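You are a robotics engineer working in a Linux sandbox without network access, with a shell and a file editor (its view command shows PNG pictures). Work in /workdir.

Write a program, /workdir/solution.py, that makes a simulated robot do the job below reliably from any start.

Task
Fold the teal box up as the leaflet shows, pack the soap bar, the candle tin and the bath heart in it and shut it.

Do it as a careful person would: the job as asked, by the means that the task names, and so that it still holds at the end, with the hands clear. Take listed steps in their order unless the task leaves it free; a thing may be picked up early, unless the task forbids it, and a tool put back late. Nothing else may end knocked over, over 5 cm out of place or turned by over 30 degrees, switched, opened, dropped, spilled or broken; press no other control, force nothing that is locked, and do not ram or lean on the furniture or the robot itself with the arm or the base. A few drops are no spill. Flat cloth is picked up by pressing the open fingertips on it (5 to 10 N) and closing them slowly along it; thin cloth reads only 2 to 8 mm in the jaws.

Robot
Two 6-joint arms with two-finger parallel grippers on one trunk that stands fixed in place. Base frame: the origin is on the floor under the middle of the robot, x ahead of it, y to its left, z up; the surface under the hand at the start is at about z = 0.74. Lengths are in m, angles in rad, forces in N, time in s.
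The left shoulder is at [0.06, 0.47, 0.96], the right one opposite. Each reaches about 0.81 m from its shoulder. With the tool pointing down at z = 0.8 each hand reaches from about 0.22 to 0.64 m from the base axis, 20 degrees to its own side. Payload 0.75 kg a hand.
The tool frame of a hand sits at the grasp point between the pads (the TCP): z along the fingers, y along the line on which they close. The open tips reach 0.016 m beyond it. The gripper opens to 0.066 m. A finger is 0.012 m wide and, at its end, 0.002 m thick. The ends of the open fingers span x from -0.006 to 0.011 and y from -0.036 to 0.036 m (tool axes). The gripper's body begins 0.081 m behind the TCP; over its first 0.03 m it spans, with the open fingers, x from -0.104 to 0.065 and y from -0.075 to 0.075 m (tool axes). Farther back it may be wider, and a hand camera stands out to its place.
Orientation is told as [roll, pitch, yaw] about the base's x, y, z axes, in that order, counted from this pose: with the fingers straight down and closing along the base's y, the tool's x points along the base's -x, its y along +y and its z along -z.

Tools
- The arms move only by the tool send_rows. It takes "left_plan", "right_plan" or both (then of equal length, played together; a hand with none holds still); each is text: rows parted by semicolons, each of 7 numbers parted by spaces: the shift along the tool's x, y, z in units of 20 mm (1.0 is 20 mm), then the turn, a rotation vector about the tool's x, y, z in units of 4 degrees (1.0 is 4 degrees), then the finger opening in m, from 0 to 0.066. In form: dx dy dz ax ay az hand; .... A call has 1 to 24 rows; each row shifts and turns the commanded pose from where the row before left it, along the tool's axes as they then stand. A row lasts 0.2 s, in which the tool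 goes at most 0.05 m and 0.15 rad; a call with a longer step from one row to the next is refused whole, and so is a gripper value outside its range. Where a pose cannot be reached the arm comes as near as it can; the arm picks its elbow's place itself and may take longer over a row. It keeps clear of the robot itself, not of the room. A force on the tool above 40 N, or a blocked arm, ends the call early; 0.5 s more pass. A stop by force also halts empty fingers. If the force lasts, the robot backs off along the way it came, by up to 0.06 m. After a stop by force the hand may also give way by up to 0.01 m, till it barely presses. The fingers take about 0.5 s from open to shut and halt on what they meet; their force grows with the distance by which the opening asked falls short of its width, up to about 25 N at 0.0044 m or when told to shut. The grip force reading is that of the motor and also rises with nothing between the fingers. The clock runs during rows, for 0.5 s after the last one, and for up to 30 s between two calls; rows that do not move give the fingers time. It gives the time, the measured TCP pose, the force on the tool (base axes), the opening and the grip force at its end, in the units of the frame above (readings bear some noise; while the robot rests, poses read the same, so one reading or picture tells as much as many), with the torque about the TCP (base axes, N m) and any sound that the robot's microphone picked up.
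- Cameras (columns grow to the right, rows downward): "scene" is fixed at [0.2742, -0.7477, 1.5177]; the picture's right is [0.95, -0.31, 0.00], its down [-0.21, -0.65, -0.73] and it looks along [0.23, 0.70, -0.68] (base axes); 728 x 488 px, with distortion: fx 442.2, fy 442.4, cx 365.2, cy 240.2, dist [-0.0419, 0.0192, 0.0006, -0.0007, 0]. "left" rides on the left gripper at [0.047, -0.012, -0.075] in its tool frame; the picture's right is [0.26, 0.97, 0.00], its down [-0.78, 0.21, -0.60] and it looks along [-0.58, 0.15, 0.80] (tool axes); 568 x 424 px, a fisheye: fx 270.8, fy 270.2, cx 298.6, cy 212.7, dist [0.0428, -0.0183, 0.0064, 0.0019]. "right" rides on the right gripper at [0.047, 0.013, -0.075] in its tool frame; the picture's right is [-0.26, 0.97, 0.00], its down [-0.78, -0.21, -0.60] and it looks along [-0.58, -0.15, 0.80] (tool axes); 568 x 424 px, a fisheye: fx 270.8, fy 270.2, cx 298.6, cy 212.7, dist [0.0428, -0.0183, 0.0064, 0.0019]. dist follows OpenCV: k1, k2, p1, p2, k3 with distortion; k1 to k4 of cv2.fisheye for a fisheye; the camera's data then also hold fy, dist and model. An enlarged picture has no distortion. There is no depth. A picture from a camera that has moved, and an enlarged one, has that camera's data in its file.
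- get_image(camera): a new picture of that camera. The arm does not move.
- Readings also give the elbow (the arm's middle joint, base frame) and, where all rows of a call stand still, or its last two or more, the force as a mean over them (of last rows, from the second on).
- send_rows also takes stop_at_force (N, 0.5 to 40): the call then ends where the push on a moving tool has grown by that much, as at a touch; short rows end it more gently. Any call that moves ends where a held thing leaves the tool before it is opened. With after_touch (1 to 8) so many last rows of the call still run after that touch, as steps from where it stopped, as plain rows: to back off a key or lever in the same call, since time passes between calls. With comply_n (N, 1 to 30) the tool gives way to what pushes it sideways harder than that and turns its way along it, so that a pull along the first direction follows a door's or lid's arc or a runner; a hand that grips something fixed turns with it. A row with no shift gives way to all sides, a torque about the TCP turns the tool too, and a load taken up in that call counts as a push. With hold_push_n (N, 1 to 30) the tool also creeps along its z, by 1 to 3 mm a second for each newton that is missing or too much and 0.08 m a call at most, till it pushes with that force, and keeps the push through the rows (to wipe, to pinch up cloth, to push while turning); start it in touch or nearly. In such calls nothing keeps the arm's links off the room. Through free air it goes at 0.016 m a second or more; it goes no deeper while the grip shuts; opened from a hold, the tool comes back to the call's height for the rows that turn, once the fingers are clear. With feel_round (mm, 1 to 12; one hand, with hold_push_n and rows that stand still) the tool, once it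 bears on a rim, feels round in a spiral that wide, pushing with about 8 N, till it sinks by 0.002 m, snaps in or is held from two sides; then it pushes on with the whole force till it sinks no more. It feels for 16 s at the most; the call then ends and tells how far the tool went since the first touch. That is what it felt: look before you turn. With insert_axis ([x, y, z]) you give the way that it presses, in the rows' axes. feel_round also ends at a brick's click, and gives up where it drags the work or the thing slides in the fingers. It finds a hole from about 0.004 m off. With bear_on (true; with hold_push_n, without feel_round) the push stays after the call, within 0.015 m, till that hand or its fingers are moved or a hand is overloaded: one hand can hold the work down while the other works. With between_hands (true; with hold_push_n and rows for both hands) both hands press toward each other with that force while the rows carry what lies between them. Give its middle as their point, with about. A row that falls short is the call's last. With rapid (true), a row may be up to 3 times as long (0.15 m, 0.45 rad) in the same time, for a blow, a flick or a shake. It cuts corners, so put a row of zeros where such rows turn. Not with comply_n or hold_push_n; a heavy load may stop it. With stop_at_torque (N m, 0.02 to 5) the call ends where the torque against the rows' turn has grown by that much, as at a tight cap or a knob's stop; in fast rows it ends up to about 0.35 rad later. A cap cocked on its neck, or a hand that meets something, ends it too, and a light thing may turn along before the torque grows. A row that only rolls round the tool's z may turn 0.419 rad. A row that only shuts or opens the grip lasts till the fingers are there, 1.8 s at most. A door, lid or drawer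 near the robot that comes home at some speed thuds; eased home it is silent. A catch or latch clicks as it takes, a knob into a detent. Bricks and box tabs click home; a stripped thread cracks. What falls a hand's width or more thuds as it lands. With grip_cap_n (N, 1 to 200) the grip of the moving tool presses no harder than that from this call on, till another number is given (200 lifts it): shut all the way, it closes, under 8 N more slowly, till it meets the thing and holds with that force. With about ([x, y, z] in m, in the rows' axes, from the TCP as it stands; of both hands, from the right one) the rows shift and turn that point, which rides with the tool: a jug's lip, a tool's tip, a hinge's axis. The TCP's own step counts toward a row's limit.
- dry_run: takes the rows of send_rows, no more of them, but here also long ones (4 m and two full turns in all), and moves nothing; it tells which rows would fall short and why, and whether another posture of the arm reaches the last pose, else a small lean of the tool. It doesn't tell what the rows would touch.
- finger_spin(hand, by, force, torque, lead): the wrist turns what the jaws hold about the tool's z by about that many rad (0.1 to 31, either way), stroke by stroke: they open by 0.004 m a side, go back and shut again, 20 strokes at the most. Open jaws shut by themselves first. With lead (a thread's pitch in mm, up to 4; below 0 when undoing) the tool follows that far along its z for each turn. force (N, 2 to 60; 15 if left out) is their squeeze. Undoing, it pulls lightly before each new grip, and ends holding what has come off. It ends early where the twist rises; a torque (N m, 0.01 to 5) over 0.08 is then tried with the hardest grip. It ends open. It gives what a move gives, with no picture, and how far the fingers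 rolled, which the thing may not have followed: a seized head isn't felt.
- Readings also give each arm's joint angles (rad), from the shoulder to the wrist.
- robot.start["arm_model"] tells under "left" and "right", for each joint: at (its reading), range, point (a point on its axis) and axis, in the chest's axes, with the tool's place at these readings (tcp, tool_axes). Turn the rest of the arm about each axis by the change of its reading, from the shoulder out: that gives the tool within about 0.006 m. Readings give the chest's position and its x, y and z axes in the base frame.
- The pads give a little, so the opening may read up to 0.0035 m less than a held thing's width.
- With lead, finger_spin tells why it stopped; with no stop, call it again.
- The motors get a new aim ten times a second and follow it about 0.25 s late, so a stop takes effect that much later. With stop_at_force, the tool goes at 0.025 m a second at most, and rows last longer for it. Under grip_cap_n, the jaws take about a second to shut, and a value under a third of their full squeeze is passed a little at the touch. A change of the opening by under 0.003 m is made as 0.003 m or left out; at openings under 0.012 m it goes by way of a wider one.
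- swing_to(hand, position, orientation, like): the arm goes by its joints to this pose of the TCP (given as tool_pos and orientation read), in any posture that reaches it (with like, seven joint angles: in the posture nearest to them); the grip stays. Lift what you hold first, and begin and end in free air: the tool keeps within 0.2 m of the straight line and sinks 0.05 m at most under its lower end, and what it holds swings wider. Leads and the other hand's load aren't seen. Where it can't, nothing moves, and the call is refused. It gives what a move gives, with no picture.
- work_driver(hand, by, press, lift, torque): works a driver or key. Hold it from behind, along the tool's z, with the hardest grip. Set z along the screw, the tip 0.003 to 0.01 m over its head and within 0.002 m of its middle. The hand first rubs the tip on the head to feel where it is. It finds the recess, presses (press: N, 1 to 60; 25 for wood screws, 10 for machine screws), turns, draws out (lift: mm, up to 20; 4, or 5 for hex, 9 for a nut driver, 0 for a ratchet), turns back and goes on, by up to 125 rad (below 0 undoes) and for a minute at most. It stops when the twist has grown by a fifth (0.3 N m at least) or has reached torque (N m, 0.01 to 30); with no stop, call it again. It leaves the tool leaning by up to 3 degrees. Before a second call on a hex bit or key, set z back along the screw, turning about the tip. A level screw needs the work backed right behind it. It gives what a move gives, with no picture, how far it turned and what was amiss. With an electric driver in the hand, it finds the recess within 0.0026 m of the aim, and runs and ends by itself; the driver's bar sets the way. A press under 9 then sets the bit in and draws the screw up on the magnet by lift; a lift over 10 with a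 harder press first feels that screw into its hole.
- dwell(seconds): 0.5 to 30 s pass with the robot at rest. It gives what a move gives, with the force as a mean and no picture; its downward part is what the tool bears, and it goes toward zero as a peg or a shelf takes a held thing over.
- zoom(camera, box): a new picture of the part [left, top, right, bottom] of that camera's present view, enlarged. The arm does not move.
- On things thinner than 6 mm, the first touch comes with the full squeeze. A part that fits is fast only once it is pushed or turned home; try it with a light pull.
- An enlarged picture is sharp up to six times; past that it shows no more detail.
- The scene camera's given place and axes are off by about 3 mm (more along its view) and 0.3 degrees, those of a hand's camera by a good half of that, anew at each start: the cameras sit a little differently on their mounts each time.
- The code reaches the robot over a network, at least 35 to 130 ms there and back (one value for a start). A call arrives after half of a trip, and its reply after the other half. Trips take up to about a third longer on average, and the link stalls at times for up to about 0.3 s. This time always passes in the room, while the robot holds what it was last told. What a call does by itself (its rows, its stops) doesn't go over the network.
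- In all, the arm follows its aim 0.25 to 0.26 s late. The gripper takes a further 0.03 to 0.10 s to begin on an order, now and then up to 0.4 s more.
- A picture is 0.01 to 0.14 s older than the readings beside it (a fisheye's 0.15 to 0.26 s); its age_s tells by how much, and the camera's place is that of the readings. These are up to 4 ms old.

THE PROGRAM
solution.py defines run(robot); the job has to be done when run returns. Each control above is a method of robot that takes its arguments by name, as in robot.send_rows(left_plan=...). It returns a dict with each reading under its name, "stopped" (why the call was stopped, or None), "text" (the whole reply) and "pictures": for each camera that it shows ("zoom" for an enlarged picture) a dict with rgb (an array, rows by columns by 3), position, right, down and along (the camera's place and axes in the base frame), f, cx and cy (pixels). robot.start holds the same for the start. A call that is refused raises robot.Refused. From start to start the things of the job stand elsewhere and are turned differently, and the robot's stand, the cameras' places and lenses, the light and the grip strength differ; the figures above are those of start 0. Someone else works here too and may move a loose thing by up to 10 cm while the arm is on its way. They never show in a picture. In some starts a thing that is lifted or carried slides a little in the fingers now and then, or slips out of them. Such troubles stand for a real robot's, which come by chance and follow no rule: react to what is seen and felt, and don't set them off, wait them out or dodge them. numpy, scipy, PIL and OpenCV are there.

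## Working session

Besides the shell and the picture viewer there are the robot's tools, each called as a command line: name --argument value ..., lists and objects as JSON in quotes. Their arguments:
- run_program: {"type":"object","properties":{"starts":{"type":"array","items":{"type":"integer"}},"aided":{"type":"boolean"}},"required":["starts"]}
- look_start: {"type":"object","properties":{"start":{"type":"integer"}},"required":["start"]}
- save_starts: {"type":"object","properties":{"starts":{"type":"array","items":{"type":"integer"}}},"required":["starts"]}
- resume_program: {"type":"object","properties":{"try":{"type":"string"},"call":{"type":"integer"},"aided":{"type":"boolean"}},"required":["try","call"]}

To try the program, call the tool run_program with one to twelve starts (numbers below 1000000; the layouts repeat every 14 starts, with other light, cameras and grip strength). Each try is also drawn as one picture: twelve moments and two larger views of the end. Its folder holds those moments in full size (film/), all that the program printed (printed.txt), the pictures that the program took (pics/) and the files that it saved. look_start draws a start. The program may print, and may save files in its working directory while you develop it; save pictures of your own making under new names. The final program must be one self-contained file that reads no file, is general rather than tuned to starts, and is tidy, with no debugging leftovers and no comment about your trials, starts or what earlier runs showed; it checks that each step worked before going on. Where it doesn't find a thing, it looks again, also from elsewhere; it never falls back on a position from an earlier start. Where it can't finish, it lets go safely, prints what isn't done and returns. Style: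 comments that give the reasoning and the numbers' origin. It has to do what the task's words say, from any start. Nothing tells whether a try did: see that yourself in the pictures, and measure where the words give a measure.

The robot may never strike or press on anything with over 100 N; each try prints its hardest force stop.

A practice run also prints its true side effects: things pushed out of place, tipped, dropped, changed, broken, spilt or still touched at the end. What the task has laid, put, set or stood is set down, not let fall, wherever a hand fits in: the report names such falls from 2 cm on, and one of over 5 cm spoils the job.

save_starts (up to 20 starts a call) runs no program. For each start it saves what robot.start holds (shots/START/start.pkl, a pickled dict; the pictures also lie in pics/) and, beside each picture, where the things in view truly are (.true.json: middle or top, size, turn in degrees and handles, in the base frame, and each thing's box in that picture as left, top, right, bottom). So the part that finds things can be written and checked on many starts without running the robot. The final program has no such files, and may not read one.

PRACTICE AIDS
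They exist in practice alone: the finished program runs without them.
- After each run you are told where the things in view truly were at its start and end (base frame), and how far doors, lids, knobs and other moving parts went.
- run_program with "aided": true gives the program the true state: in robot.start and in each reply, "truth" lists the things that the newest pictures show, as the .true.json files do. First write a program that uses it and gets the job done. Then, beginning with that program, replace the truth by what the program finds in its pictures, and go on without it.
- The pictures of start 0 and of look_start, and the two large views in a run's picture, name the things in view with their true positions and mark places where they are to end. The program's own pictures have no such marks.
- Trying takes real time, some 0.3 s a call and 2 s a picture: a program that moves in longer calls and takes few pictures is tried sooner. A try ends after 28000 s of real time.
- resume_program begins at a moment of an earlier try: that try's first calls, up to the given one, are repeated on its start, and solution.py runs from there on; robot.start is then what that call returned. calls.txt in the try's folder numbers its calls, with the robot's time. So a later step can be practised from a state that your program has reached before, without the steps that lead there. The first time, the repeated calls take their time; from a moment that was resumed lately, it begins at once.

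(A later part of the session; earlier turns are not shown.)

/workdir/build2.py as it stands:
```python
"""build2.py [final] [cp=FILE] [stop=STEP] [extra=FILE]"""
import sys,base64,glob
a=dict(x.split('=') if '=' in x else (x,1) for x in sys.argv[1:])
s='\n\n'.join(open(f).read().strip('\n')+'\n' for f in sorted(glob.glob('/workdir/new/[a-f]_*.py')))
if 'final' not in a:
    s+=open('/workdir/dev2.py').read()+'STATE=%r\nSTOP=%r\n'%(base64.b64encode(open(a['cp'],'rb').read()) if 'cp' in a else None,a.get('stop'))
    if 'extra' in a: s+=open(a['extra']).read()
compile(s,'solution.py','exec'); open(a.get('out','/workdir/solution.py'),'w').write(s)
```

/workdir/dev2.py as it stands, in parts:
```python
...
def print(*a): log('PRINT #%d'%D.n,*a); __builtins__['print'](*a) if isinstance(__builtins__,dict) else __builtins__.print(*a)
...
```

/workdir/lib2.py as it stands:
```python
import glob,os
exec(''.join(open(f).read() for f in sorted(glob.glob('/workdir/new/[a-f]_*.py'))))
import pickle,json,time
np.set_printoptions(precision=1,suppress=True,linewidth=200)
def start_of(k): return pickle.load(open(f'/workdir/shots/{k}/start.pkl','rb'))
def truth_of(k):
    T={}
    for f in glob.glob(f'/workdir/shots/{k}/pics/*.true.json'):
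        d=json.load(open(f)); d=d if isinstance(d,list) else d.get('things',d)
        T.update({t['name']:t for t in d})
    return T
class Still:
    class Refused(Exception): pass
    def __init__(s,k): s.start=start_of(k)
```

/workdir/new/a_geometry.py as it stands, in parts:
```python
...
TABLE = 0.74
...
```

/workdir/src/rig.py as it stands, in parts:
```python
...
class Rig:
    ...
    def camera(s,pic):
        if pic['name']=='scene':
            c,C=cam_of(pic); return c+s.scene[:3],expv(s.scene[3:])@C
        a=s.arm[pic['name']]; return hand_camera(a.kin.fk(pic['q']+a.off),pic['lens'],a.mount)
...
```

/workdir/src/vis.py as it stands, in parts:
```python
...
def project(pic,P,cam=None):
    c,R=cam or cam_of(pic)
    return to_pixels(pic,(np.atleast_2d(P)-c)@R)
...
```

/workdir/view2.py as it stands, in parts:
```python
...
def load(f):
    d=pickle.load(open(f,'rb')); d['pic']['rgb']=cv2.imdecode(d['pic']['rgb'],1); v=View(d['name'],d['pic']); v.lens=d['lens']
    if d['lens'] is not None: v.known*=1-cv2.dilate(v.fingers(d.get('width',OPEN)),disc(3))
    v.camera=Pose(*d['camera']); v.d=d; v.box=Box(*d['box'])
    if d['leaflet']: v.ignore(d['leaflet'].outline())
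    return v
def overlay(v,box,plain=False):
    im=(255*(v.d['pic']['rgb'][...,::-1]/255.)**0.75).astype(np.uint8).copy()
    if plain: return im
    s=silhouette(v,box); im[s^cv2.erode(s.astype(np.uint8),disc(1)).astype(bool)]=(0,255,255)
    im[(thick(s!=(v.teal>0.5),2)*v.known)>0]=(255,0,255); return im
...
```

```bash
cd /workdir && cat new/d_watching.py && cat new/f_job.py && cat view2.py
```

```text
# ---------------------------------------------------------------- keeping track

# Looks at the flat blank that set every joint differently: (x, y) from its middle, z, heading, lean, roll.
CALIBRATION = [(-0.04, 0.15, 0.90, 40, 10, 0), (-0.04, 0.15, 0.84, 80, 30, -50), (0, 0.13, 0.83, 30, 30, 50),
               (-0.06, 0.16, 0.84, 60, 5, -70), (-0.02, 0.14, 0.82, 70, 20, 70), (-0.03, 0.14, 0.86, 50, 25, 0)]
# Further views of each hand's half of the table: x, y, z, heading, lean.
SURVEY = [(0.36, 0.42, 1.0, 70, 5), (0.33, 0.30, 1.04, 0, 0), (0.45, 0.25, 1.04, 40, 0), (0.33, 0.14, 1.06, 20, 0),
          (0.36, 0.45, 1.04, -20, 0)]
LOCKED = {'front': 90, 'top': 87, 'inner': 93, 'sideL': 91, 'sideR': 91, 'front earL': 90, 'front earR': 90}


class Watcher(Planner):
    """Keeps what is believed about the box and the gifts in step with the pictures."""

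    def __init__(self, rig):
        super().__init__(rig)
        self.expected = {}        # what the last operation should have done to the creases
        self.worked = set()       # creases that may no longer be flat
        self.locked = False       # whether the front wall's tabs are in their slots
        self.packed = {}          # name: (u, v) in the box
        self.alarms = 0

    def picture(self, name):
        view = self.rig.picture(name)
        if self.leaflet:
            view.ignore(self.leaflet.outline())
        if 'candle tin' in self.gifts:
            view.hide(self.gifts['candle tin'].point, GIFTS['candle tin'])
        return view

    def calibrate(self, views):
        """Find the blank, and from views of it the true angles of the joints and the true places of the cameras."""
        sightings, box = [], None

        def take_in(new):
            for view in new:
                view.posed(self.rig)
                sighting = box and (sight_blank(view, box) or sight_blank(view, search_box([view], box, 0.06, 8)))
                if not sighting:
                    # The blank lies across in front of the robot, its lid to the left or to the right.
                    both = [sight_blank(view, search_box([view], Box([0.38, 0, yaw]), 0.24, 88)) for yaw in (0, np.pi)]
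                    sighting = max((x for x in both if x and x.support > 100), key=lambda x: x.support, default=None)
                sightings.extend([sighting] if sighting else [])
            return adjust(self.rig, sightings)[0] if sightings else None

        self.box = (box := take_in(views)) or self.box
        self.park()
        views += [self.rig.picture(name) for name in ('scene', *HANDS)]
        self.box = (box := take_in(views[-3:])) or self.box
        middle = np.clip(self.box.at('floor', 0, 50)[:2], [0.36, -0.08], [0.43, 0.08])
        for x, y, z, heading, lean, roll in CALIBRATION:
            self.rig.move({hand: Pose(np.r_[middle + [x, s * y], z], pointing(-s * heading, lean, s * roll), OPEN)
                           for hand, s in SIGN.items()}, speed=0.15, rest=1)
            views += [self.rig.picture(hand) for hand in HANDS]
            box = take_in(views[-2:])
        if sightings:
            sightings = [x for x, misfit in zip(sightings, adjust(self.rig, sightings)[1]) if misfit < 3]
        if min(sum(x.view.name == hand for x in sightings) for hand in HANDS) < 5:
            raise Trouble('the flat blank was not seen well enough')
        self.box = adjust(self.rig, sightings)[0]
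        for view in views:
            view.posed(self.rig)
        self.leaflet = find_leaflet(views[:6], self.box) or find_leaflet(views, self.box)
        for view in views if self.leaflet else ():
            view.ignore(self.leaflet.outline())
        self.table = table_map(views)
        self.assign_hands()
        self.note_gifts(views[:6])

    def track(self, views, before):
        """The box that fits the views best: as the last operation should have left it, or else as it was."""
        names = [name for name in PANELS if name in self.expected]
        doubts = {name: 40 if name in names else 6 for name in PANELS
                  if name in self.worked and not (self.locked and name in LOCKED)}

        def fit(box):
            box = fit_box(views, box, {})
            return fit_box(views, scan_creases(views, box, names * 2), doubts)

        def badness(box):
            return wrongness(views, box)

        box = fit(self.box)
        if badness(box) > 0.01:
            starts = [self.box, before]
            box = min([box, fit(before)] + [fit(search_box(views, x, 0.14, 40)) for x in starts], key=badness)
        if badness(box) > 0.01:
            names = list(doubts)
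            box = min(box, fit(box), key=badness)
        if badness(box) > 0.05:
            box = min(box, fit(search_box(views, before, 0.3, 180)), key=badness)
        return box, badness(box)

    def look(self):
        """Bring the belief about the box and the gifts up to date."""
        before = self.box
        self.worked |= set(self.expected)
        self.box = self.box.folded(self.expected)
        self.park()
        views = [self.picture(hand) for hand in HANDS]
        box, wrong = self.track(views, before)
        for place in SURVEY[1:4]:
            if wrong > 0.025:
                self.box = box
                views = self.survey(place) + [self.picture('scene')]
                box, wrong = self.track(views, before)
                self.park()
        if wrong > 0.05:
            raise Stuck('the box cannot be made out any more')
        self.expected = {}
        self.move_packed(box)
        self.note_gifts(views)

    def move_packed(self, box):
        self.box = box
        for name, spot in self.packed.items():
            self.gifts[name] = self.gifts[name]._replace(point=box.at('floor', *spot, 1.5))

    def survey(self, place):
        x, y, z, heading, lean = place
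        self.travel({hand: Pose(np.r_[x, s * y, z], pointing(-s * heading, lean), OPEN) for hand, s in SIGN.items()})
        return [self.picture(hand) for hand in HANDS]

    def note_gifts(self, views):
        """Take over the nearest sight of each loose gift. Tells whether one has come near the box."""
        came = False
        for name in GIFTS.keys() - self.packed.keys():
            finds = [find_gift(view, name) for view in views]
            finds = [x for x in finds if x and (x.range < 0.45 or name not in self.gifts)]
            if finds:
                old, self.gifts[name] = self.gifts.get(name), min(finds, key=lambda x: x.range)
                moved = old is None or np.linalg.norm(old.point - self.gifts[name].point) > 0.02
                came |= moved and self.in_the_way(name, self.gifts[name].point, [self.box])
        return came

    def find_gifts(self):
        self.note_gifts([self.picture('scene')])
        for place in SURVEY:
            if len(self.gifts) < len(GIFTS):
                self.note_gifts(self.survey(place))

    def approach(self, goals):
        """Travel to just before a touch, and make sure there that nothing has been moved meanwhile."""
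        self.travel(goals)
        view = self.picture(max(goals, key=lambda hand: goals[hand].gap))
        self.check_box(view)
        if self.note_gifts([view]):
            raise Trouble('a gift has been moved')

    def check_box(self, view, tolerance=0.009):
        # After two false alarms in a row, the look from above that followed each of them is trusted.
        if self.alarms < 2 and wrongness([view], self.box, tolerance) > 0.012:
            self.alarms += 1
            raise Trouble('the box is not where it was')
# ---------------------------------------------------------------- the job

class Place(NamedTuple):
    """Where the box has to lie for a step."""
    station: float = PUSHED_OUT
    v: float = 0               # the part of it that counts
    inward: float = 0.03       # how much nearer to the robot that may be than at the station
    slack: float = 0.03        # and how far off otherwise


class Step(NamedTuple):
    name: str
    place: Place
    done: object
    action: object
    will_do: object = None     # a lesser result that is accepted when trying again does not help


class Job(Hands):
    def __init__(self, rig):
        super().__init__(rig)
        self.finished = []
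        self.count = Counter()

    # ------------------------------------------------------------ making room

    def clear_away(self, name, boxes):
        """Set a gift down at the nearest free spot that an upright hand reaches."""
        found = self.gifts[name]
        base = shoulder('left' if found.point[1] > 0 else 'right')
        spots = [spot for spot in GRID[::8, ::8].reshape(-1, 3) if 0.22 < np.linalg.norm((spot - base)[:2]) < 0.56]
        spots.sort(key=lambda spot: np.linalg.norm(spot - found.point))
        for room in (0.04, 0.025, 0.015):
            for spot in spots:
                if self.is_free(name, spot, room) and not self.in_the_way(name, spot, boxes, room / 2):
                    return self.carry(name, spot)
        raise Stuck(f'there is no free spot for the {name}')

    def preparation(self, step):
        """What has to be done before a step can be, if anything."""
        if len(self.gifts) < len(GIFTS):
            return self.find_gifts,
        station, v, inward, slack = step.place
        goal = self.stations[station]
        goal[2] = self.box.pose[2] + wrap(goal[2] - self.box.pose[2])
        outward = np.clip(self.from_leaflet(self.box.placed(goal).corners()).min() - 0.01, 0.01, slack)
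        x, y, _ = self.box.at('floor', 0, v) - self.box.placed(goal).at('floor', 0, v)
        shift = not (-inward < x < outward and abs(y) < 1.5 * slack and abs(goal[2] - self.box.pose[2]) < 6 * slack)
        if not step.name.startswith('pack'):
            boxes = [self.box.placed(pose) for pose in np.linspace(self.box.pose, goal, 4 if shift else 1)]
            boxes.append(self.box.placed(goal))
            for name in GIFTS:
                if name not in self.packed and self.in_the_way(name, self.gifts[name].point, boxes):
                    return self.clear_away, name, boxes
        if shift:
            return (self.shift_tray if self.locked else self.slide), goal
        return None

    # ------------------------------------------------------------ the steps

    def fold_panel(self, name, pry_at, sweep_at, spots, peak, rest):
        # From above, a few degrees are hard to tell from fifteen, so there the jaws' feeling counts too.
        if self.lifted[name] < 3 and self.box[name] < (12 if self.lifted[name] else 40):
            self.pry(self.lid_hand, name, pry_at)
        else:
            # A crease keeps about 0.6 of its fold, so one that has come out short is taken that much further.
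            more = (rest - self.box[name]) / 0.6 if self.box[name] > rest - 30 else 0
            self.sweep(name, sweep_at, spots, min(peak + more, 150 if 'side' in name else 174), rest)

    def fold_front(self):
        if sum(self.box[name] for name in FRONT) < (7 if self.lifted['top'] else 40):
            self.pry(self.front_hand, 'top', [0], roll=44)
        else:
            self.roll_front()

    def front_locked(self, clicked):
        """Loose, the creases spring back by far more than these bounds; but friction may hold them for a while."""
        if clicked and self.box['front'] > 80 and self.box['top'] + self.box['inner'] > 125:
            self.locked, self.box = True, self.box.folded(LOCKED)
        return self.locked

    def fold_back(self):
        # A finger fits under the lid once its end is 35 mm high.
        if self.box.at('lid', 0, 315)[2] < TABLE + 0.035:
            self.lift_lid()
        else:
            self.raise_back()

    def spot(self, name):
        u, v = GIFTS[name].spot
        return self.box.at('floor', u * self.near, v, 1.5)

    def pack(self, name):
        self.carry(name, self.spot(name), self.box.axes('floor')[:, 0 if GIFTS[name].across else 1])

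    def is_packed(self, name, spare=0):
        if name in self.gifts:
            spot, (low, high) = self.box.local(self.gifts[name].point), np.reshape(GIFTS[name].bounds, (2, 2)).T
            if (np.abs(spot * [self.near, 1] - (low + high) / 2) < (high - low) / 2 + spare).all():
                self.packed[name] = spot
        return name in self.packed

    def steps(self):
        """The leaflet's steps. Wings and flap get their creases while the lid still lies on the table."""
        def crease(name, place, least, action):
            return Step('fold the ' + name, place, lambda: self.box[name] >= least, action,
                        lambda: self.box[name] >= least - 12)

        def panel(name, place, least, *how):
            return crease(name, place, least, partial(self.fold_panel, name, *how))

        near, far = ('R', 'L')[::self.near]
        inward, roomy = {'R': -1, 'L': 1}, Place(inward=0.045, slack=0.045)
        # Prying a panel on the robot's side takes the gripper's body to within 2 cm of the base plate.
        sides = (far, Place(DRAWN_IN, 60, slack=0.014), [60, 40, 75]), (near, Place(v=60, inward=0.006), [20, 50, 75])
        steps = []
        for side, place, pry_at in sides:
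            spots = [('floor', 45 * inward[side], v) for v in (-20, -50)]
            steps.append(panel('side' + side, place, 85, pry_at, [20, 40], spots, 142, 93))
        for name in (end + side for end in ('back ear', 'front ear') for side in (far, near)):
            steps.append(crease(name, Place(), 78, partial(self.fold_ear, name)))
        steps.append(Step('roll the front wall', Place(), lambda: self.front_locked(self.rig.clicks), self.fold_front,
                          partial(self.front_locked, True)))
        for side, place in ((near, Place(v=240, inward=0.02, slack=0.035)), (far, Place(slack=0.035))):
            spots = [('lid', 40 * inward[side], 160), ('lid', 0, 160), ('back', 0, 120)]
            steps.append(panel('wing' + side, place, 86, [10, 30], [0], spots, 172, 94))
        # The flap is bent no more than it must be, as only its spring against the front wall holds the lid.
        steps.append(panel('flap', roomy, 48, [0, 30, -30], [0], [('lid', 0, 160), ('back', 0, 120)], 123, 64))
        steps.append(Step('raise the back wall', Place(slack=0.035), lambda: self.box.lid_angle > 28,
                          self.fold_back, lambda: self.box.lid_angle > 15))
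        steps += [Step('pack the ' + name, roomy, partial(self.is_packed, name), partial(self.pack, name),
                       partial(self.is_packed, name, 6)) for name in GIFTS]
        # Back wall and lid add up to 180 degrees when shut, and the flap stays in the box down to 168.
        steps.append(Step('shut the lid', roomy, lambda: self.box.lid_angle > 177.5,
                          lambda: self.press_home() if self.box.lid_angle > 168 else self.shut(),
                          lambda: self.box.lid_angle > 173))
        return steps

    def back_off(self, ahead=0.):
        """Drop every push, let go of the card and draw the hands back along their fingers."""
        loose = {hand: arm.tool().opened(min(OPEN, arm.width + 0.01) if arm.width > 0.001 else 0)
                 for hand, arm in self.arms.items()}
        self.rig.move(loose, rest=2, learn=False, cap=FULL)
        low = {hand: pose.moved(-pose.R[:, 2] * 0.06 + [ahead, 0, 0.02]) for hand, pose in loose.items()
               if pose.p[2] < 0.98}
        if low:
            self.rig.move(low, learn=False)

    def attempt(self, action, *arguments):
        """Do one operation and look at what came of it."""
        # A hand that the robot's guard holds at the base plate gets clear only by going ahead.
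        for action, arguments in [(action, arguments)] + [(self.back_off, [x]) for x in (0, 0.04, -0.03, 0.08)]:
            try:
                action(*arguments)
                self.alarms *= action == self.back_off
                return self.look()
            except Trouble as trouble:
                print(f'Backing off: {trouble}.')
                self.wary += 0.006 * ('out of reach' in str(trouble))
        raise Stuck('the hands cannot get clear')

    def work(self):
        start = self.rig.robot.start['pictures']
        views = [View(name, start[name], self.arms.get(name)) for name in ('scene', *HANDS)]
        for _ in range(3):
            if self.lid_hand is None:
                self.attempt(self.calibrate, views)
                views = []
        if self.lid_hand is None:
            raise Stuck('the flat blank was not found')
        self.carry_on()

    def carry_on(self):
        for step in self.steps()[len(self.finished):]:
            while not (step.done() or self.count[step.name] >= 4 and step.will_do and step.will_do()):
                first = self.preparation(step)
                self.count[(step.name, 'preparing') if first else step.name] += 1
                if max(self.count[step.name], self.count[step.name, 'preparing']) > 12:
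                    raise Stuck(f'could not {step.name}')
                self.attempt(*(first or [step.action]))
            self.finished.append(step.name)
            self.wary = 0.


def run(robot):
    job = Job(Rig(robot))
    try:
        job.work()
        print('The box is folded, packed and shut.')
    except Stuck as reason:
        print(f'Giving up: {reason}.')
        try:
            job.back_off()
            job.park()
        except Trouble as trouble:
            print(f'The hands stay where they are: {trouble}.')
        print('Not done:', ', '.join(step.name for step in job.steps()[len(job.finished):]))
"""view2.py cols width files... : sheet of saved views with the believed box drawn in (o = overlay of errors)"""
from lib2 import *
import sys,types
_m=types.ModuleType('solmod'); sys.modules['solmod']=_m
for c in (Pose,Box,Chain,Row,Arm,Rig,Find,Leaflet,Job,View,Sighting,Place): setattr(_m,c.__name__,c)
def load(f):
    d=pickle.load(open(f,'rb')); d['pic']['rgb']=cv2.imdecode(d['pic']['rgb'],1); v=View(d['name'],d['pic']); v.lens=d['lens']
    if d['lens'] is not None: v.known*=1-cv2.dilate(v.fingers(d.get('width',OPEN)),disc(3))
    v.camera=Pose(*d['camera']); v.d=d; v.box=Box(*d['box'])
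    if d['leaflet']: v.ignore(d['leaflet'].outline())
    return v
def overlay(v,box,plain=False):
    im=(255*(v.d['pic']['rgb'][...,::-1]/255.)**0.75).astype(np.uint8).copy()
    if plain: return im
    s=silhouette(v,box); im[s^cv2.erode(s.astype(np.uint8),disc(1)).astype(bool)]=(0,255,255)
    im[(thick(s!=(v.teal>0.5),2)*v.known)>0]=(255,0,255); return im
if __name__=='__main__':
    c=int(sys.argv[1]); w=int(sys.argv[2]); plain='plain' in sys.argv; run=sorted(glob.glob('runs/*%s*'%([a[4:] for a in sys.argv if a.startswith('run=')]+[''])[0]))[-1]
    fs=sum([sorted(glob.glob('%s/v%04d_*.pkl'%(run,int(g)))) for g in sys.argv[3:] if g.isdigit()],[]); h=int(w*424/568)
    W=np.zeros((h*((len(fs)+c-1)//c),w*c,3),np.uint8)
    for i,f in enumerate(fs):
        v=load(f); im=cv2.resize(overlay(v,v.box,plain),(w,h),interpolation=cv2.INTER_AREA)
        cv2.putText(im,f.split('/')[-1][:-4],(3,16),0,0.55,(0,0,255),2); W[i//c*h:i//c*h+h,i%c*w:i%c*w+w]=im
    cv2.imwrite('pics/s.png',W)
```

```bash
cd /workdir && cat lib2.py && python3 build2.py >/dev/null && cat > t16.py <<'EOF'
from view2 import *
ims=[]
for n in (409,418,427):
    f=glob.glob('runs/063_start104/v%04d_*'%n)[0]
    v=load(f)
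    p=v.project(np.array([.611,-.376,TABLE+.027]))
    im=overlay(v,None,True); im[(v.open<0.5)]//=2
    print(n,p,v.open[int(p[1]),int(p[0])], v.d['leaflet'].foot, v.camera.p)
    ims.append(im)
cv2.imwrite('pics/s.png',np.hstack(ims))
EOF
python3 t16.py
```

```text
import glob,os
exec(''.join(open(f).read() for f in sorted(glob.glob('/workdir/new/[a-f]_*.py'))))
import pickle,json,time
np.set_printoptions(precision=1,suppress=True,linewidth=200)
def start_of(k): return pickle.load(open(f'/workdir/shots/{k}/start.pkl','rb'))
def truth_of(k):
    T={}
    for f in glob.glob(f'/workdir/shots/{k}/pics/*.true.json'):
        d=json.load(open(f)); d=d if isinstance(d,list) else d.get('things',d)
        T.update({t['name']:t for t in d})
    return T
class Still:
    class Refused(Exception): pass
    def __init__(s,k): s.start=start_of(k)
409 [304.9 137.4] 0.0 [ 0.6 -0.1  0.7] [ 0.6 -0.4  0.9]
418 [290.  134.3] 0.0 [ 0.6 -0.1  0.7] [ 0.6 -0.4  0.9]
427 [294.1 134.9] 0.0 [ 0.6 -0.1  0.7] [ 0.6 -0.4  0.9]
```

View /workdir/pics/s.png

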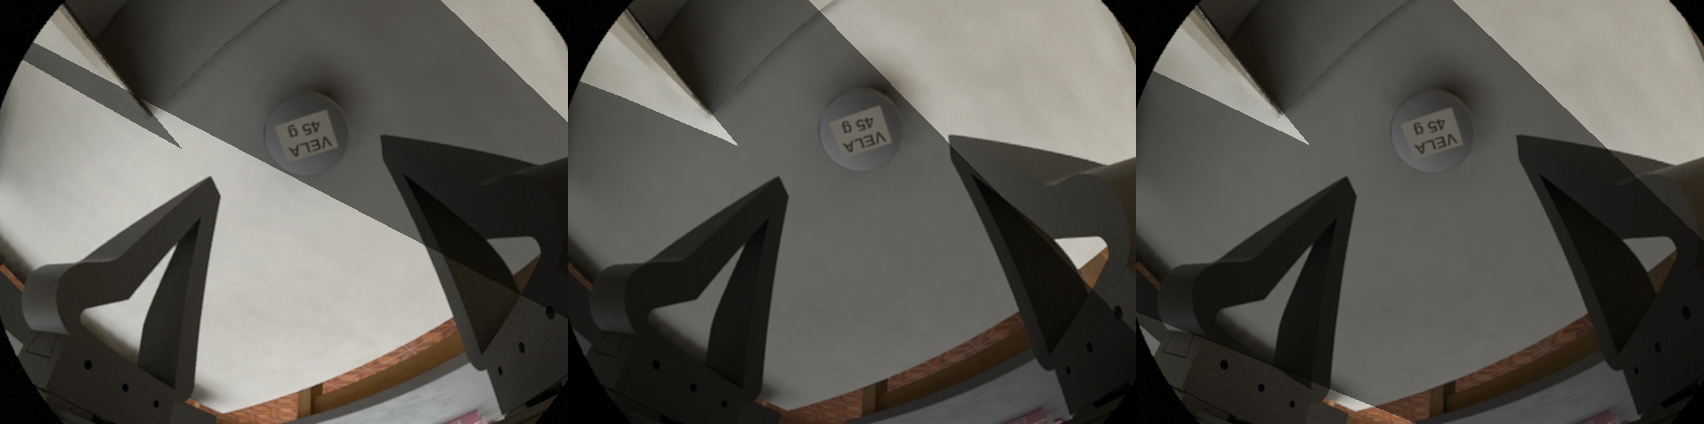

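```bash
cd /workdir && grep -n "outline()" new/*.py view2.py dev2.py build2.py fake*.py; cat new/e_hands.py
```

```text
new/c_vision.py:246:def blank_outline():
new/c_vision.py:282:    points, out = blank_outline()
new/d_watching.py:26:            view.ignore(self.leaflet.outline())
new/d_watching.py:65:            view.ignore(self.leaflet.outline())
view2.py:10:    if d['leaflet']: v.ignore(d['leaflet'].outline())
# ---------------------------------------------------------------- what the hands do

HOLD = 22                      # N on the box, enough to keep it still against a fold
GENTLE, FULL = 12, 200         # grip limits: for a single board or a gift, and none
GRIP_HEIGHT = 0.004            # of the fingertips over a gift's underside
FRONT = ('front', 'top', 'inner')


class Hands(Watcher):
    """The single operations. Each says in `expected` what it should do to the creases, for the next look to check."""

    def __init__(self, rig):
        super().__init__(rig)
        self.pried = Counter()      # tries at each panel
        self.lifted = Counter()     # since it was last swept: 1 for each pry that slipped, 3 for one that held
        self.slid = None            # goal, start and aim of the last slide

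    def let_up(self, *hands):
        """Straight up from where the hands truly are, so that a push does not turn into a drag."""
        self.rig.move({hand: self.arms[hand].tool().opened(self.arms[hand].goal().gap).above(0.08) for hand in hands},
                      speed=0.2, learn=False)

    # ------------------------------------------------------------ holding and sliding

    def holding(self, spot, R, force=HOLD, box=None):
        point = (box or self.box).at(*spot, 1.5) + UP * corner_drop(R)
        return tip_at(point, R).pushing(point, -UP * force)

    def holds(self, hand, spots):
        """Options for pressing shut fingers on one of some spots, the first being the best."""
        return [Option(dislike + 0.1 * k, [self.holding(spot, R)], (spot, R))
                for k, spot in enumerate(spots) for dislike, R in finger_ways(hand, self.box.at(*spot))]

    def slide(self, goal):
        """A fingertip on the floor and one on the lid: rubber grips card better than card grips the table."""
        start, weights = self.box.pose, np.square([1, 1, 0.12])     # the fingertips are 0.12 m from their middle
        aim = goal
        if self.slid and np.allclose(self.slid[0], goal):
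            # The fingertips slip a little. Aim beyond the goal as much as the last slide fell short, within bounds.
            done, tried = start - self.slid[1], self.slid[2] - self.slid[1]
            share = np.clip(done * weights @ tried / (tried * weights @ tried + 1e-9), 0.4, 1)
            aim = goal + np.clip((goal - start) * (1 / share - 1), [-0.025, -0.025, -0.15], [0.012, 0.025, 0.15])
        boxes = [self.box.placed(pose) for pose in np.linspace(start, aim, 5)]
        hands = self.front_hand, self.lid_hand
        spots = ([('floor', u, v) for u in (0, -40, 40) for v in (-30, 20)],
                 [('lid', u, v) for u in (0, -40, 40) for v in (200, 260)] + [('back', -65 * self.near, 120)])
        options = [[Option(x.dislike, [self.holding(*x.choice, 0, box) for box in boxes[::4]], x.choice)
                    for x in self.holds(hand, places)] for hand, places in zip(hands, spots)]
        paths = {hand: [self.holding(*choice, 8, box) for box in boxes]
                 for hand, choice in zip(hands, self.best_pair(hands[0], *options, touch=PANELS, helper_touch=PANELS))}
        self.approach({hand: path[0].above(0.07) for hand, path in paths.items()})
        self.rig.move({hand: path[0].above(0.003) for hand, path in paths.items()})
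        self.rig.move({hand: path[0] for hand, path in paths.items()})
        self.box, self.slid = self.box.placed(goal), (goal.copy(), start, aim)
        # The table drags with about 2.5 N a hand, which would leave the soft arms a centimetre behind.
        self.rig.move({hand: [pose.pushing(pose.p, 2.5 * unit(path[-1].p - path[0].p)) for pose in path[1:]]
                       for hand, path in paths.items()}, speed=0.05, rest=1)
        self.let_up(*hands)

    def shift_tray(self, goal):
        """Once the front wall is locked, it makes a handle."""
        hand, boxes = self.front_hand, [self.box.placed(pose) for pose in np.linspace(self.box.pose, goal, 3)]
        options = []
        for u, lean, flip in itertools.product((0, 45, -45), LEANS, (1, -1)):
            path = [tip_at(box.at('floor', u, -88, 33), closing(box.axes('floor')[:, 1], lean, flip), 0.04)
                    for box in boxes]
            options.append(Option(abs(lean) / 60, path, path))
        path = self.best(hand, options, touch=PANELS)
        self.approach({hand: path[0].above(0.07)})
        self.rig.move({hand: path[0]})
        self.rig.move({hand: path[0].opened(0)}, rest=4, cap=GENTLE)
        self.move_packed(boxes[-1])
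        self.rig.move({hand: [pose.opened(0) for pose in path]}, speed=0.05, rest=1, learn=False)
        self.rig.move({hand: path[-1]}, rest=2, learn=False)
        self.let_up(hand)

    # ------------------------------------------------------------ flat panels

    def pry(self, hand, name, places, roll=36):
        """Lift the edge of a flat panel, under which no finger fits.

        One finger presses on the board just inside the crease, the other closes on the panel's cut edge; rolling the
        hand about the first finger then levers the panel up, and it stays at about 15 degrees.
        """
        depth = depth_of(name) + (depth_of('inner') - 0.003 if name == 'top' else 0)     # the tabs do not count
        span = min(depth + 0.011, 0.060)
        wide, tight = min(OPEN, span + 0.008), span - 0.008
        # The outer finger has to be lower by the board's thickness, or 3 degrees. The hand's true tilt is known to
        # about a degree, so further tries vary it.
        tilt = (3, 3, 2, 3.7)[self.pried[name] % 4]

        def pose(choice, angle, height, gap, inner=0, outer=0):
            along, lean, flip = choice
            crease, out, _ = self.box.crease(name, along)
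            c, s = cos_sin(angle - tilt)
            inward = -out * c - UP * s
            R = closing(inward, lean, flip)
            point = np.r_[crease[:2], TABLE + 2 * HALF + height + corner_drop(R, -inward)] + out * (depth - span)
            return tip_at(point, R, gap, -inward).pushing(point, -UP * inner).pushing(point - inward * gap, -UP * outer)

        options = [Option(dislike, [pose(way, angle, 0, wide) for angle in (0, roll / 2, roll)], way)
                   for dislike, way in grip_ways(places, 20)]
        choice = self.best(hand, options, touch=(name, 'inner'), avoid=[self.arms[other(hand)].goal()])
        self.approach({hand: pose(choice, 0, 0.07, wide)})
        self.expected = {'top': 2, 'inner': 13} if name == 'top' else {name: 15}
        # Each short call lets the arm learn its sag, as the finger has to meet an edge only 3 mm high.
        for height in (0.006, 0.003, 0.002):
            self.rig.move({hand: pose(choice, 0, height, wide)})
        self.pried[name] += 1
        self.rig.move({hand: pose(choice, 0, 0, wide, 19, 3)}, speed=0.02)
        # The fingertip's very end grips poorly, so squeeze as hard as the friction under the other finger allows.
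        self.rig.move({hand: pose(choice, 0, 0, span, 23, 3).opened(tight)}, rest=4, cap=18)
        width = self.arms[hand].width
        self.rig.move({hand: [pose(choice, x, 0, width - 0.002 * x / roll, 25).opened(tight)
                              for x in np.linspace(3, roll, 8)]}, spin=0.25, rest=2)
        # Jaws that have closed in have slipped off the edge. That leaves a few degrees, from which a second go holds.
        self.lifted[name] += 1 if self.arms[hand].width < width - 0.0055 else 3
        width = self.arms[hand].width
        release = [pose(choice, roll, 0, width, 8).opened(tight), pose(choice, roll, 0.002, width + 0.003, 3),
                   pose(choice, roll, 0.02, wide), pose(choice, roll, 0.07, wide)]
        self.rig.move({hand: release}, speed=0.2, learn=False)

    def sweeping(self, name, choice, angles):
        """The pad of the outer finger behind a panel at each of these angles, the jaws open."""
        along, lean, flip = choice
        crease, out, up = self.box.crease(name, along)
        R, depth, path = closing(out, lean, flip, -up), depth_of(name), []
        for angle in angles:
            c, s = cos_sin(angle)
            radial, behind = out * c + up * s, out * s - up * c
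            if angle < 90:      # the panel's edge rides on the pad
                edge = crease + radial * depth + behind * HALF
                point = edge - up * min(0.013 - 0.004 * angle / 90, edge[2] - TABLE - 0.002 - corner_drop(R))
            else:               # the fingertip rides on the panel
                point = crease + radial * (depth - 0.009) + behind * HALF - up * corner_drop(R) * c
            # Towards the end a side wall needs more force, as it carries its ears down on to the blank.
            force = np.interp(angle, [110, 142, 158], [5, 11, 20]) if 'side' in name else 5
            # At first it is friction that lifts the edge, for which the pad has to press on it.
            path.append(tip_at(point, R, OPEN, -out)
                        .pushing(point, -behind * force - out * np.interp(angle, [20, 50], [5, 0])))
        return path

    def sweep(self, name, places, spots, peak, rest):
        """Fold a pried panel over to `peak`, from where it springs back to about `rest`."""
        hand, helper, start = self.lid_hand, self.front_hand, self.box[name] if self.box[name] > 40 else 13
        crease, out, _ = self.box.crease(name)
        options = [Option(dislike, self.sweeping(name, way, [5, 70, 110, peak]), way)
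                   for dislike, way in grip_ways(places, 60)]
        choice, held = self.best_pair(hand, options, self.holds(helper, spots), self.box.folded({name: 90}), (name,))
        path, hold = self.sweeping(name, choice, np.r_[start:peak - 5:12, peak]), self.holding(*held)
        first = path[0].slack().moved(out * 0.008)
        self.approach({hand: first.above(0.06), helper: hold.above(0.07)})
        self.expected, self.lifted[name] = {name: rest}, 0
        self.rig.move({hand: first, helper: hold.above(0.003)})
        self.rig.move({hand: first, helper: hold})
        # A wing has to stay just past square, or it lands on the side wall; a second's hold sees to that.
        self.rig.move({hand: path}, speed=0.06, rest=6 if 'wing' in name else 2)
        if 'side' in name:
            self.expected.update({end + name[-1]: -40 for end in ('front ear', 'back ear')})
            # The ears resist, so go by the angle that the finger has truly reached.
            for more in range(3, 19, 3):
                offset, force = self.arms[hand].tip(-out) - crease, np.linalg.norm(self.arms[hand].force)
                if np.degrees(np.arctan2(offset[2], offset @ out)) > peak + 6 or force > 28:
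                    break
                self.rig.move({hand: self.sweeping(name, choice, [peak + more])}, speed=0.03, rest=1)
            self.rig.wait(4)     # held for a while, a crease keeps about 8 degrees more
        back = [pose.slack() for pose in self.sweeping(name, choice, [peak - 15, 120, 100, 80])]
        clear = back[-1].moved(out * 0.012)
        self.rig.move({hand: back + [clear, clear.above(0.04)]}, learn=False)
        self.let_up(helper)

    def fold_ear(self, name):
        """Shut fingers circle the ear's crease, while the other hand pinches the side wall and presses it down."""
        hand = self.front_hand if 'front' in name else self.lid_hand
        helper, side, end = other(hand), 'side' + name[-1], -1 if 'front' in name else 1
        crease, out, inward = self.box.folded({side: 90}).crease(name)
        start, peak = self.box[name] - 35, 160 if self.box[name] > 55 else 149

        def arc(R, angles):
            path = []
            for angle in angles:
                c, s = cos_sin(angle)
                point = crease + UP * 0.02 + 0.042 * (out * c + inward * s)
                force = (inward * c - out * s) * 6 * np.clip(angle / 70, 0, 1)
                path.append(Pose(point - R[:, 0] * TIP_X, R).pushing(point, force))
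            return path

        def brace(along, lean, flip):
            point, across, _ = self.box.crease(side, along)
            R = closing(across, lean, flip)
            point = point + UP * (HALF + corner_drop(R))
            return tip_at(point, R).pushing(point, -UP * HOLD)

        options = [Option(dislike, arc(R, np.linspace(start, peak, 5)), R)
                   for dislike, R in finger_ways(hand, crease, (0, 10, 20, 30))]
        braces = [(abs(lean) / 80 + 0.15 * k, brace(-end * along, lean, flip))
                  for k, along in enumerate((10, 30, 50)) for lean in LEANS for flip in (1, -1)]
        R, hold = self.best_pair(hand, options, [Option(dislike, [x.opened(0.034)], x) for dislike, x in braces],
                                 None, (name, side), (side,))
        path, astride = arc(R, np.linspace(start, peak, 14)), hold.opened(0.034).above(0.004)
        self.approach({hand: path[0].above(0.04), helper: astride.above(0.07)})
        self.expected = {name: 92}
        self.rig.move({hand: path[0], helper: astride})
        self.rig.move({helper: hold.above(0.003)}, rest=2, cap=15)
        self.rig.move({helper: hold})
        self.rig.move({hand: path}, speed=0.07, rest=4)
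        back = [pose.slack() for pose in arc(R, (peak - 24, 95, 60))]
        self.rig.move({hand: back + [back[-1].above(0.05)]}, speed=0.12, learn=False)
        self.rig.move({helper: astride}, learn=False, cap=FULL)
        self.let_up(helper)

    # ------------------------------------------------------------ the double front wall

    def ploughing(self, choice, steps, slope=35):
        """The outer finger, sloped like a wedge, at (mm out from the front crease, mm high, push)."""
        along, _, flip = choice
        crease, out, _ = self.box.crease('front', along)
        c, s = cos_sin(slope)
        inward = -out * c + UP * s
        R = closing(inward, 0, flip)
        points = [(crease + out * far / 1000 + UP * (high / 1000 - HALF + corner_drop(R, inward)), push)
                  for far, high, push in steps]
        return [tip_at(point, R, OPEN, inward).pushing(point, -out * push) for point, push in points]

    def rolling(self, choice, angles):
        """The inner finger turns the inner wall over by these angles, while the outer one backs the front wall."""
        along, lean, flip = choice
        crease, out, _ = self.box.crease('front', along)
        path = []
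        for angle in angles:
            turned = max(angle, 20)
            (c, s), (c2, s2) = cos_sin(turned), cos_sin(turned / 2)
            # Of two creases only 7 mm apart the weaker would take the whole fold. Pushed close by them, the first
            # has much the longer lever, and folds until it meets the ears; then the second follows.
< truncated lines 240-348 >
...      self.expected = {'back': 12, 'lid': 0}
        self.rig.move({hand: first, helper: hold.above(0.003)})
        self.rig.move({hand: first, helper: hold})
        self.rig.move({hand: first.opened(0)}, rest=5, cap=GENTLE)
        self.rig.move({hand: swing(choice, np.linspace(start + 5, peak, 8), 0)}, rest=4, learn=False)
        self.rig.move({hand: swing(choice, np.linspace(peak - 8, 20, 5), 0)}, learn=False)
        last = swing(choice, [20], 0.04)[0]
        self.rig.move({hand: last}, rest=3, cap=FULL, learn=False)
        self.rig.move({hand: last.moved(-last.R[:, 2] * 0.05)}, learn=False)
        self.let_up(helper)

    def behind_lid(self, choice, steps, force=2):
        """A fingertip on the outside of the back wall or the lid, at each (back wall's angle, lid's angle, v)."""
        path = []
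        for back, lid, v in steps:
            box, name = self.box.folded(back=back, lid=lid), 'lid' if v > 142.6 else 'back'
            normal, lean = box.axes(name)[:, 2], np.interp(back + lid, [110, 180], [58, 40])
            R = pointing(choice[0], lean, choice[1])
            point = box.at(name, 0, v, -1.5) - normal * 0.0052 * abs(normal @ R[:, 0])
            path.append(tip_at(point, R).pushing(point, normal * force))
        return path

    @staticmethod
    def rising(start, end):
        """Steps between two angles of the lid to the table: the back wall rises first, then the lid tips over."""
        totals = np.linspace(start, end, 12)
        backs = np.interp(totals, [0, 55, 110], [0, 36, 90])
        # Under a low lid the hand fits only at its end; later the finger slides in, to make room for the other.
        return list(zip(backs, totals - backs, np.interp(totals, [112, 145], [298, 215])))

    def push_lid(self, steps, rolls):
        """Push back wall and lid through these steps, with the other hand clamping the front wall."""
        hand, helper = self.lid_hand, self.front_hand
        ahead, ridge = self.box.crease('front')[1], self.box.at('floor', 0, -88, 54)
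        ways = [(aside, (compass(ahead) + aside, roll)) for aside in range(-30, 31, 15) for roll in rolls]
        choice = self.best(hand, [Option(abs(aside) / 100, self.behind_lid(way, steps), way) for aside, way in ways],
                           Box(self.box.pose))
        clamps = [(dislike, self.across(ridge, R, 18)) for dislike, R in flat_ways(-ahead, (0, 45, -45, 90, -90))]
        clamp = self.best(helper, [Option(dislike, [pose], pose) for dislike, pose in clamps],
                          self.box.folded(back=90, lid=62), FRONT)
        path = self.behind_lid(choice, steps)
        away = path[0].moved(-ahead * 0.06)
        self.approach({hand: away.above(0.06 if away.p[2] < TABLE + 0.1 else 0), helper: clamp.above(0.06)})
        self.expected = {'back': 36, 'lid': 7}
        self.rig.move({hand: away, helper: clamp.above(0.006)})
        self.rig.move({helper: clamp}, rest=1)
        for first in range(0, len(path), 3):
            self.rig.move({hand: path[first:first + 3]})
            if self.arms[hand].lag() > 0.018:
                raise Trouble('something is in the way of the lid')
        return choice, clamp

    def raise_back(self):
        choice, _ = self.push_lid(self.rising(self.box.lid_angle - 5, 112), (0, 90, -90))
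        self.rig.wait(4)
        back = self.behind_lid(choice, self.rising(105, 45), 0)
        self.rig.move({self.lid_hand: back + [back[-1].moved(self.box.axes('floor')[:, 1] * 0.05)]}, learn=False)
        self.let_up(self.front_hand)

    def astride(self, flip, lid, flap, depth, gap=0.052):
        """One fingertip on the lid, the other on the flap, `depth` mm from its crease."""
        box = self.box.folded(back=90, lid=lid, flap=flap)
        on_flap, along_lid = box.at('flap', 0, 315.6 + depth, -1.5), -box.axes('lid')[:, 1]
        to_lid = box.at('lid', 0, 315.6, -1.5) - on_flap
        to_lid -= along_lid * (to_lid @ along_lid)
        line = unit(to_lid + along_lid * np.sqrt(gap ** 2 - to_lid @ to_lid))
        push = box.axes('flap')[:, 2] * 3 * (flap > 80)
        return tip_at(on_flap, closing(line, 0, flip), gap, line).pushing(on_flap, push)

    def shut(self):
        """Bring the lid down and tuck the flap in, which then holds it by springing against the front wall.

        The flap clears that wall only when bent past 100 degrees. Pushing it so would open the back wall, so the lid
        hand backs that while the other takes the lid's front corner between its jaws.
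        """
        hand, helper = self.lid_hand, self.front_hand
        ahead, flap = self.box.crease('front')[1], self.box['flap']
        steps = [(62, flap - 25, 33, 0.062), (68, flap - 10, 33, 0.056), (70, flap, 33), (70, max(85, flap), 33),
                 (71, 106, 32), (75, 106, 28), (80, 104, 22)]
        pushes, lid = self.rising(self.box.lid_angle - 5, 150), self.box['lid']
        if lid > 28:
            # A lid that has been down before would put its wings on the ears, unless the back wall is pushed up first.
            pushes = [(back, lid, 135) for back in np.linspace(self.box['back'] - 12, 90, 6)]
            pushes += np.linspace((90, lid, 148), (90, 60, 215), 6).tolist()
        choice, clamp = self.push_lid(pushes, (90, -90))
        self.box = self.box.folded(back=90, lid=58)
        self.expected = {'back': 88, 'lid': 92, 'flap': 88}
        self.rig.move({helper: [clamp.above(0.012), clamp.moved(UP * 0.04 + ahead * 0.07)]}, learn=False)
        flip = self.best(helper, [Option(0, [self.astride(flip, *step) for step in steps], flip) for flip in (1, -1)],
                         touch=PANELS)
        path = [self.astride(flip, *step) for step in steps]
        self.travel({helper: path[0].above(0.035)})
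        self.rig.move({helper: path[0]}, speed=0.05)
        backstop = self.behind_lid(choice, [(90, 52, 130)])[0]
        self.rig.move({hand: [self.arms[hand].goal().moved(UP * 0.015 - ahead * 0.02),
                              backstop.moved(UP * 0.045 - ahead * 0.03), backstop.moved(-ahead * 0.015)]}, learn=False)
        self.rig.move({hand: backstop}, speed=0.04, rest=1)
        for part in (path[1:3], path[3:5], path[5:6], path[6:]):
            self.rig.move({helper: part}, speed=0.04, rest=3)
        self.press_home(np.sign(path[0].R[:, 1] @ -ahead))
        self.rig.move({hand: backstop.moved(-ahead * 0.03)}, learn=False)

    def level(self, flip, height=0., force=0):
        """With one fingertip on the front wall's top, the other cannot press the lid in deeper than level."""
        ahead, wall = self.box.crease('front')[1], self.box.at('floor', 0, -87, 53)
        pose = tip_at(wall + UP * height, closing(-ahead, 0, flip), 0.052, -ahead)
        return pose.pushing(wall - ahead * 0.052, -UP * force)

    def press_home(self, flip=None):
        """Press the lid level, and hold it there while its creases settle."""
        hand = self.front_hand
        if flip is None:
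            flip = self.best(hand, [Option(0, [self.level(flip)], flip) for flip in (1, -1)], touch=PANELS)
            self.approach({hand: self.level(flip, 0.07)})
            self.rig.move({hand: self.level(flip, 0.035)})
        self.expected = {'back': 88, 'lid': 92, 'flap': 88}
        self.rig.move({hand: self.level(flip, 0.005, 4)}, speed=0.04, rest=3)
        if self.arms[hand].lag() < 0.015:     # or else something is in the way, which more force would only crush
            self.rig.move({hand: self.level(flip, 0, 15)}, speed=0.04, rest=3)
            self.rig.wait(12)
        self.box = self.box.folded(self.expected)
        # A lid that does not hold springs up, so the hand leaves it away from the hinge.
        tool, ahead = self.arms[hand].tool(), self.box.crease('front')[1]
        self.rig.move({hand: [tool.above(0.025), tool.moved((UP + ahead) * 0.07)]}, speed=0.15, learn=False)

    # ------------------------------------------------------------ the gifts

    def plan_carry(self, name, found, place, line, hands=HANDS):
        """Cost, hand and poses to take a gift and to put it at a place, there closing along `line` if one is given."""
        gift, plans = GIFTS[name], []

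        def grip(point, along, lean, flip, gap):
            R = closing(along, lean, flip)
            return tip_at(point + UP * (GRIP_HEIGHT + corner_drop(R)), R, gap)

        hands = [hand for hand in hands if found.point[1] * SIGN[hand] > -0.1] or hands
        for hand, taken, lean, flip in itertools.product(hands, found.lines, range(-24, 25, 8), (1, -1)):
            for laid in [taken] if line is None else [line, -line]:
                take = grip(found.point, taken, lean, flip, OPEN)
                put = grip(place, laid, lean, flip, gift.width + 0.008)
                # Once over the gift, the hand had better not turn round.
                dislike = abs(lean) / 60 + 0.3 * take.apart(self.arms[hand].goal())[1] * self.hovers(hand, found.point)
                plans.append((self.cost(hand, Option(dislike, [take, put], None), touch=(name,),
                                        avoid=[self.arms[other(hand)].goal()]), hand, take, put))
        return min(plans, key=lambda plan: plan[0])

    def hovers(self, hand, point):
        return np.linalg.norm(self.arms[hand].goal().p - point) < 0.17

    def sight(self, hand, name, pose):
        """Look at a gift from over a pose. Gives the view, and whether the gift lay where it was believed to."""
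        self.travel({hand: pose.opened(OPEN).above(TABLE + 0.11 - pose.p[2])})
        view, believed = self.picture(hand), self.gifts.pop(name).point
        seen = find_gift(view, name, believed)
        if seen is None:
            raise Trouble(f'the {name} is not where it was')
        self.gifts[name] = seen
        return view, np.linalg.norm(seen.point - believed) < 0.015

    def better_spot(self, name, place, line, cost):
        """A spot close by to which a gift can be slid, and from which it is much easier to carry; or None."""
        found, half = self.gifts[name], GIFTS[name].width / 2
        for far in (0.04, 0.07, 0.1):
            ways = [found.point + far * np.r_[cos_sin(angle), 0] for angle in range(0, 360, 30)]
            plans = [(self.plan_carry(name, found._replace(point=spot), place, line)[0], spot) for spot in ways
                     if self.is_free(name, spot, half - GIFTS[name].radius)
                     and self.from_gifts((spot + found.point) / 2, (name,)) > half]
            lowest, spot = min(plans, key=lambda plan: plan[0], default=(cost, None))
            if lowest < min(cost - 1, 1 + 20 * far):
                return spot
        return None

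    def drag(self, name, spot):
        """Slide a gift with a fingertip on its top, which reaches further than jaws that have to be square to it."""
        hand = 'left' if self.gifts[name].point[1] > 0 else 'right'

        def path(R):
            tops = np.linspace(self.gifts[name].point, spot, 4) + UP * (GIFTS[name].height + corner_drop(R))
            return [tip_at(top, R).pushing(top, -UP * 5) for top in tops]

        # Close by the base plate the fingers have to lean back towards the robot.
        ways = finger_ways(hand, spot, range(-30, 51, 10))
        R = self.best(hand, [Option(dislike, path(R)[::3], R) for dislike, R in ways], touch=(name,))
        if self.sight(hand, name, path(R)[0])[1]:
            self.rig.move({hand: path(R)[0].above(0.03)}, rest=2)
            self.rig.move({hand: path(R)[0].above(0.003)})
            self.rig.move({hand: path(R)[:1] + path(R)}, speed=0.04, rest=1)
            self.let_up(hand)
            self.gifts[name] = self.gifts[name]._replace(point=spot)

    def grips(self, hand, name):
        return self.arms[hand].width > 0.7 * GIFTS[name].width and self.arms[hand].squeeze > 3

    def carry(self, name, place, line=None):
        cost, hand, take, put = self.plan_carry(name, self.gifts[name], place, line)
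        spot = self.better_spot(name, place, line, cost) if cost > 1.8 else None
        if spot is not None:
            return self.drag(name, spot)
        arm = self.arms[hand]
        for _ in range(4):
            view, still = self.sight(hand, name, take)
            if line is not None:
                self.check_box(view, 0.014)
            cost, _, take, put = self.plan_carry(name, self.gifts[name], place, line, [hand])
            if still:
                break
        self.travel({hand: take.above(0.07)})
        self.rig.move({hand: take.above(0.033)})
        # Only a little way at first, so that a finger that lands on the gift does not press hard.
        for height, allowed in ((GIFTS[name].height - 0.013, 0.005), (0, 0.008)):
            self.rig.move({hand: take.above(height)}, speed=0.06, learn=False)
            if arm.tool().p[2] > take.p[2] + height + allowed:
                raise Trouble(f'a finger came down on the {name}')
        self.rig.move({hand: take.opened(0)}, rest=6, cap=GENTLE, learn=False)
        if not self.grips(hand, name):
            raise Trouble(f'the jaws missed the {name}')
        del self.gifts[name]
        try:
            self.set_down(hand, name, put, line is not None)
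        except Trouble:
            if self.grips(hand, name):
                self.set_down(hand, name, take, False)
            raise
        # The picture has the last word, as a gift may have slid in the fingers.
        self.gifts[name] = find_gift(self.picture(hand), name, place) or Find(place, [put.R[:, 1]], 1.)

    def set_down(self, hand, name, put, check_box):
        """Bring the held gift to a pose, just over the height of the walls, lower it until it stands and let go."""
        def check():
            if not self.grips(hand, name):
                raise Trouble(f'the {name} slipped out of the fingers')

        arm, put = self.arms[hand], put.opened(0)
        self.rig.move({hand: arm.goal().above(max(0, put.p[2] + 0.075 - arm.goal().p[2]))}, learn=False, carrying=True)
        check()
        self.travel({hand: put.above(0.075)}, GIFTS[name].radius)
        check()
        if check_box:
            view = self.picture(hand)
            view.hide(arm.tip(), GIFTS[name])
            self.check_box(view, 0.014)
            # The gift may have slid in the fingers, so look for it as if it stood on the table.
            foot = np.r_[arm.tip()[:2], TABLE]
            view.camera = view.camera.above(TABLE + GRIP_HEIGHT + corner_drop(put.R) - arm.tip()[2])
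            seen = find_gift(view, name, foot)
            if seen and np.linalg.norm(seen.point - foot) < 0.025:
                put = put.moved(foot - seen.point)
                self.rig.move({hand: put.above(0.07)}, carrying=True)
        self.rig.move({hand: put.above(0.01)}, carrying=True)
        self.rig.move({hand: put.above(0.001)}, speed=0.03, rest=1, learn=False, carrying=True)
        check()
        self.rig.move({hand: put.opened(arm.width + 0.008)}, rest=2, cap=FULL, learn=False)
        self.let_up(hand)
```

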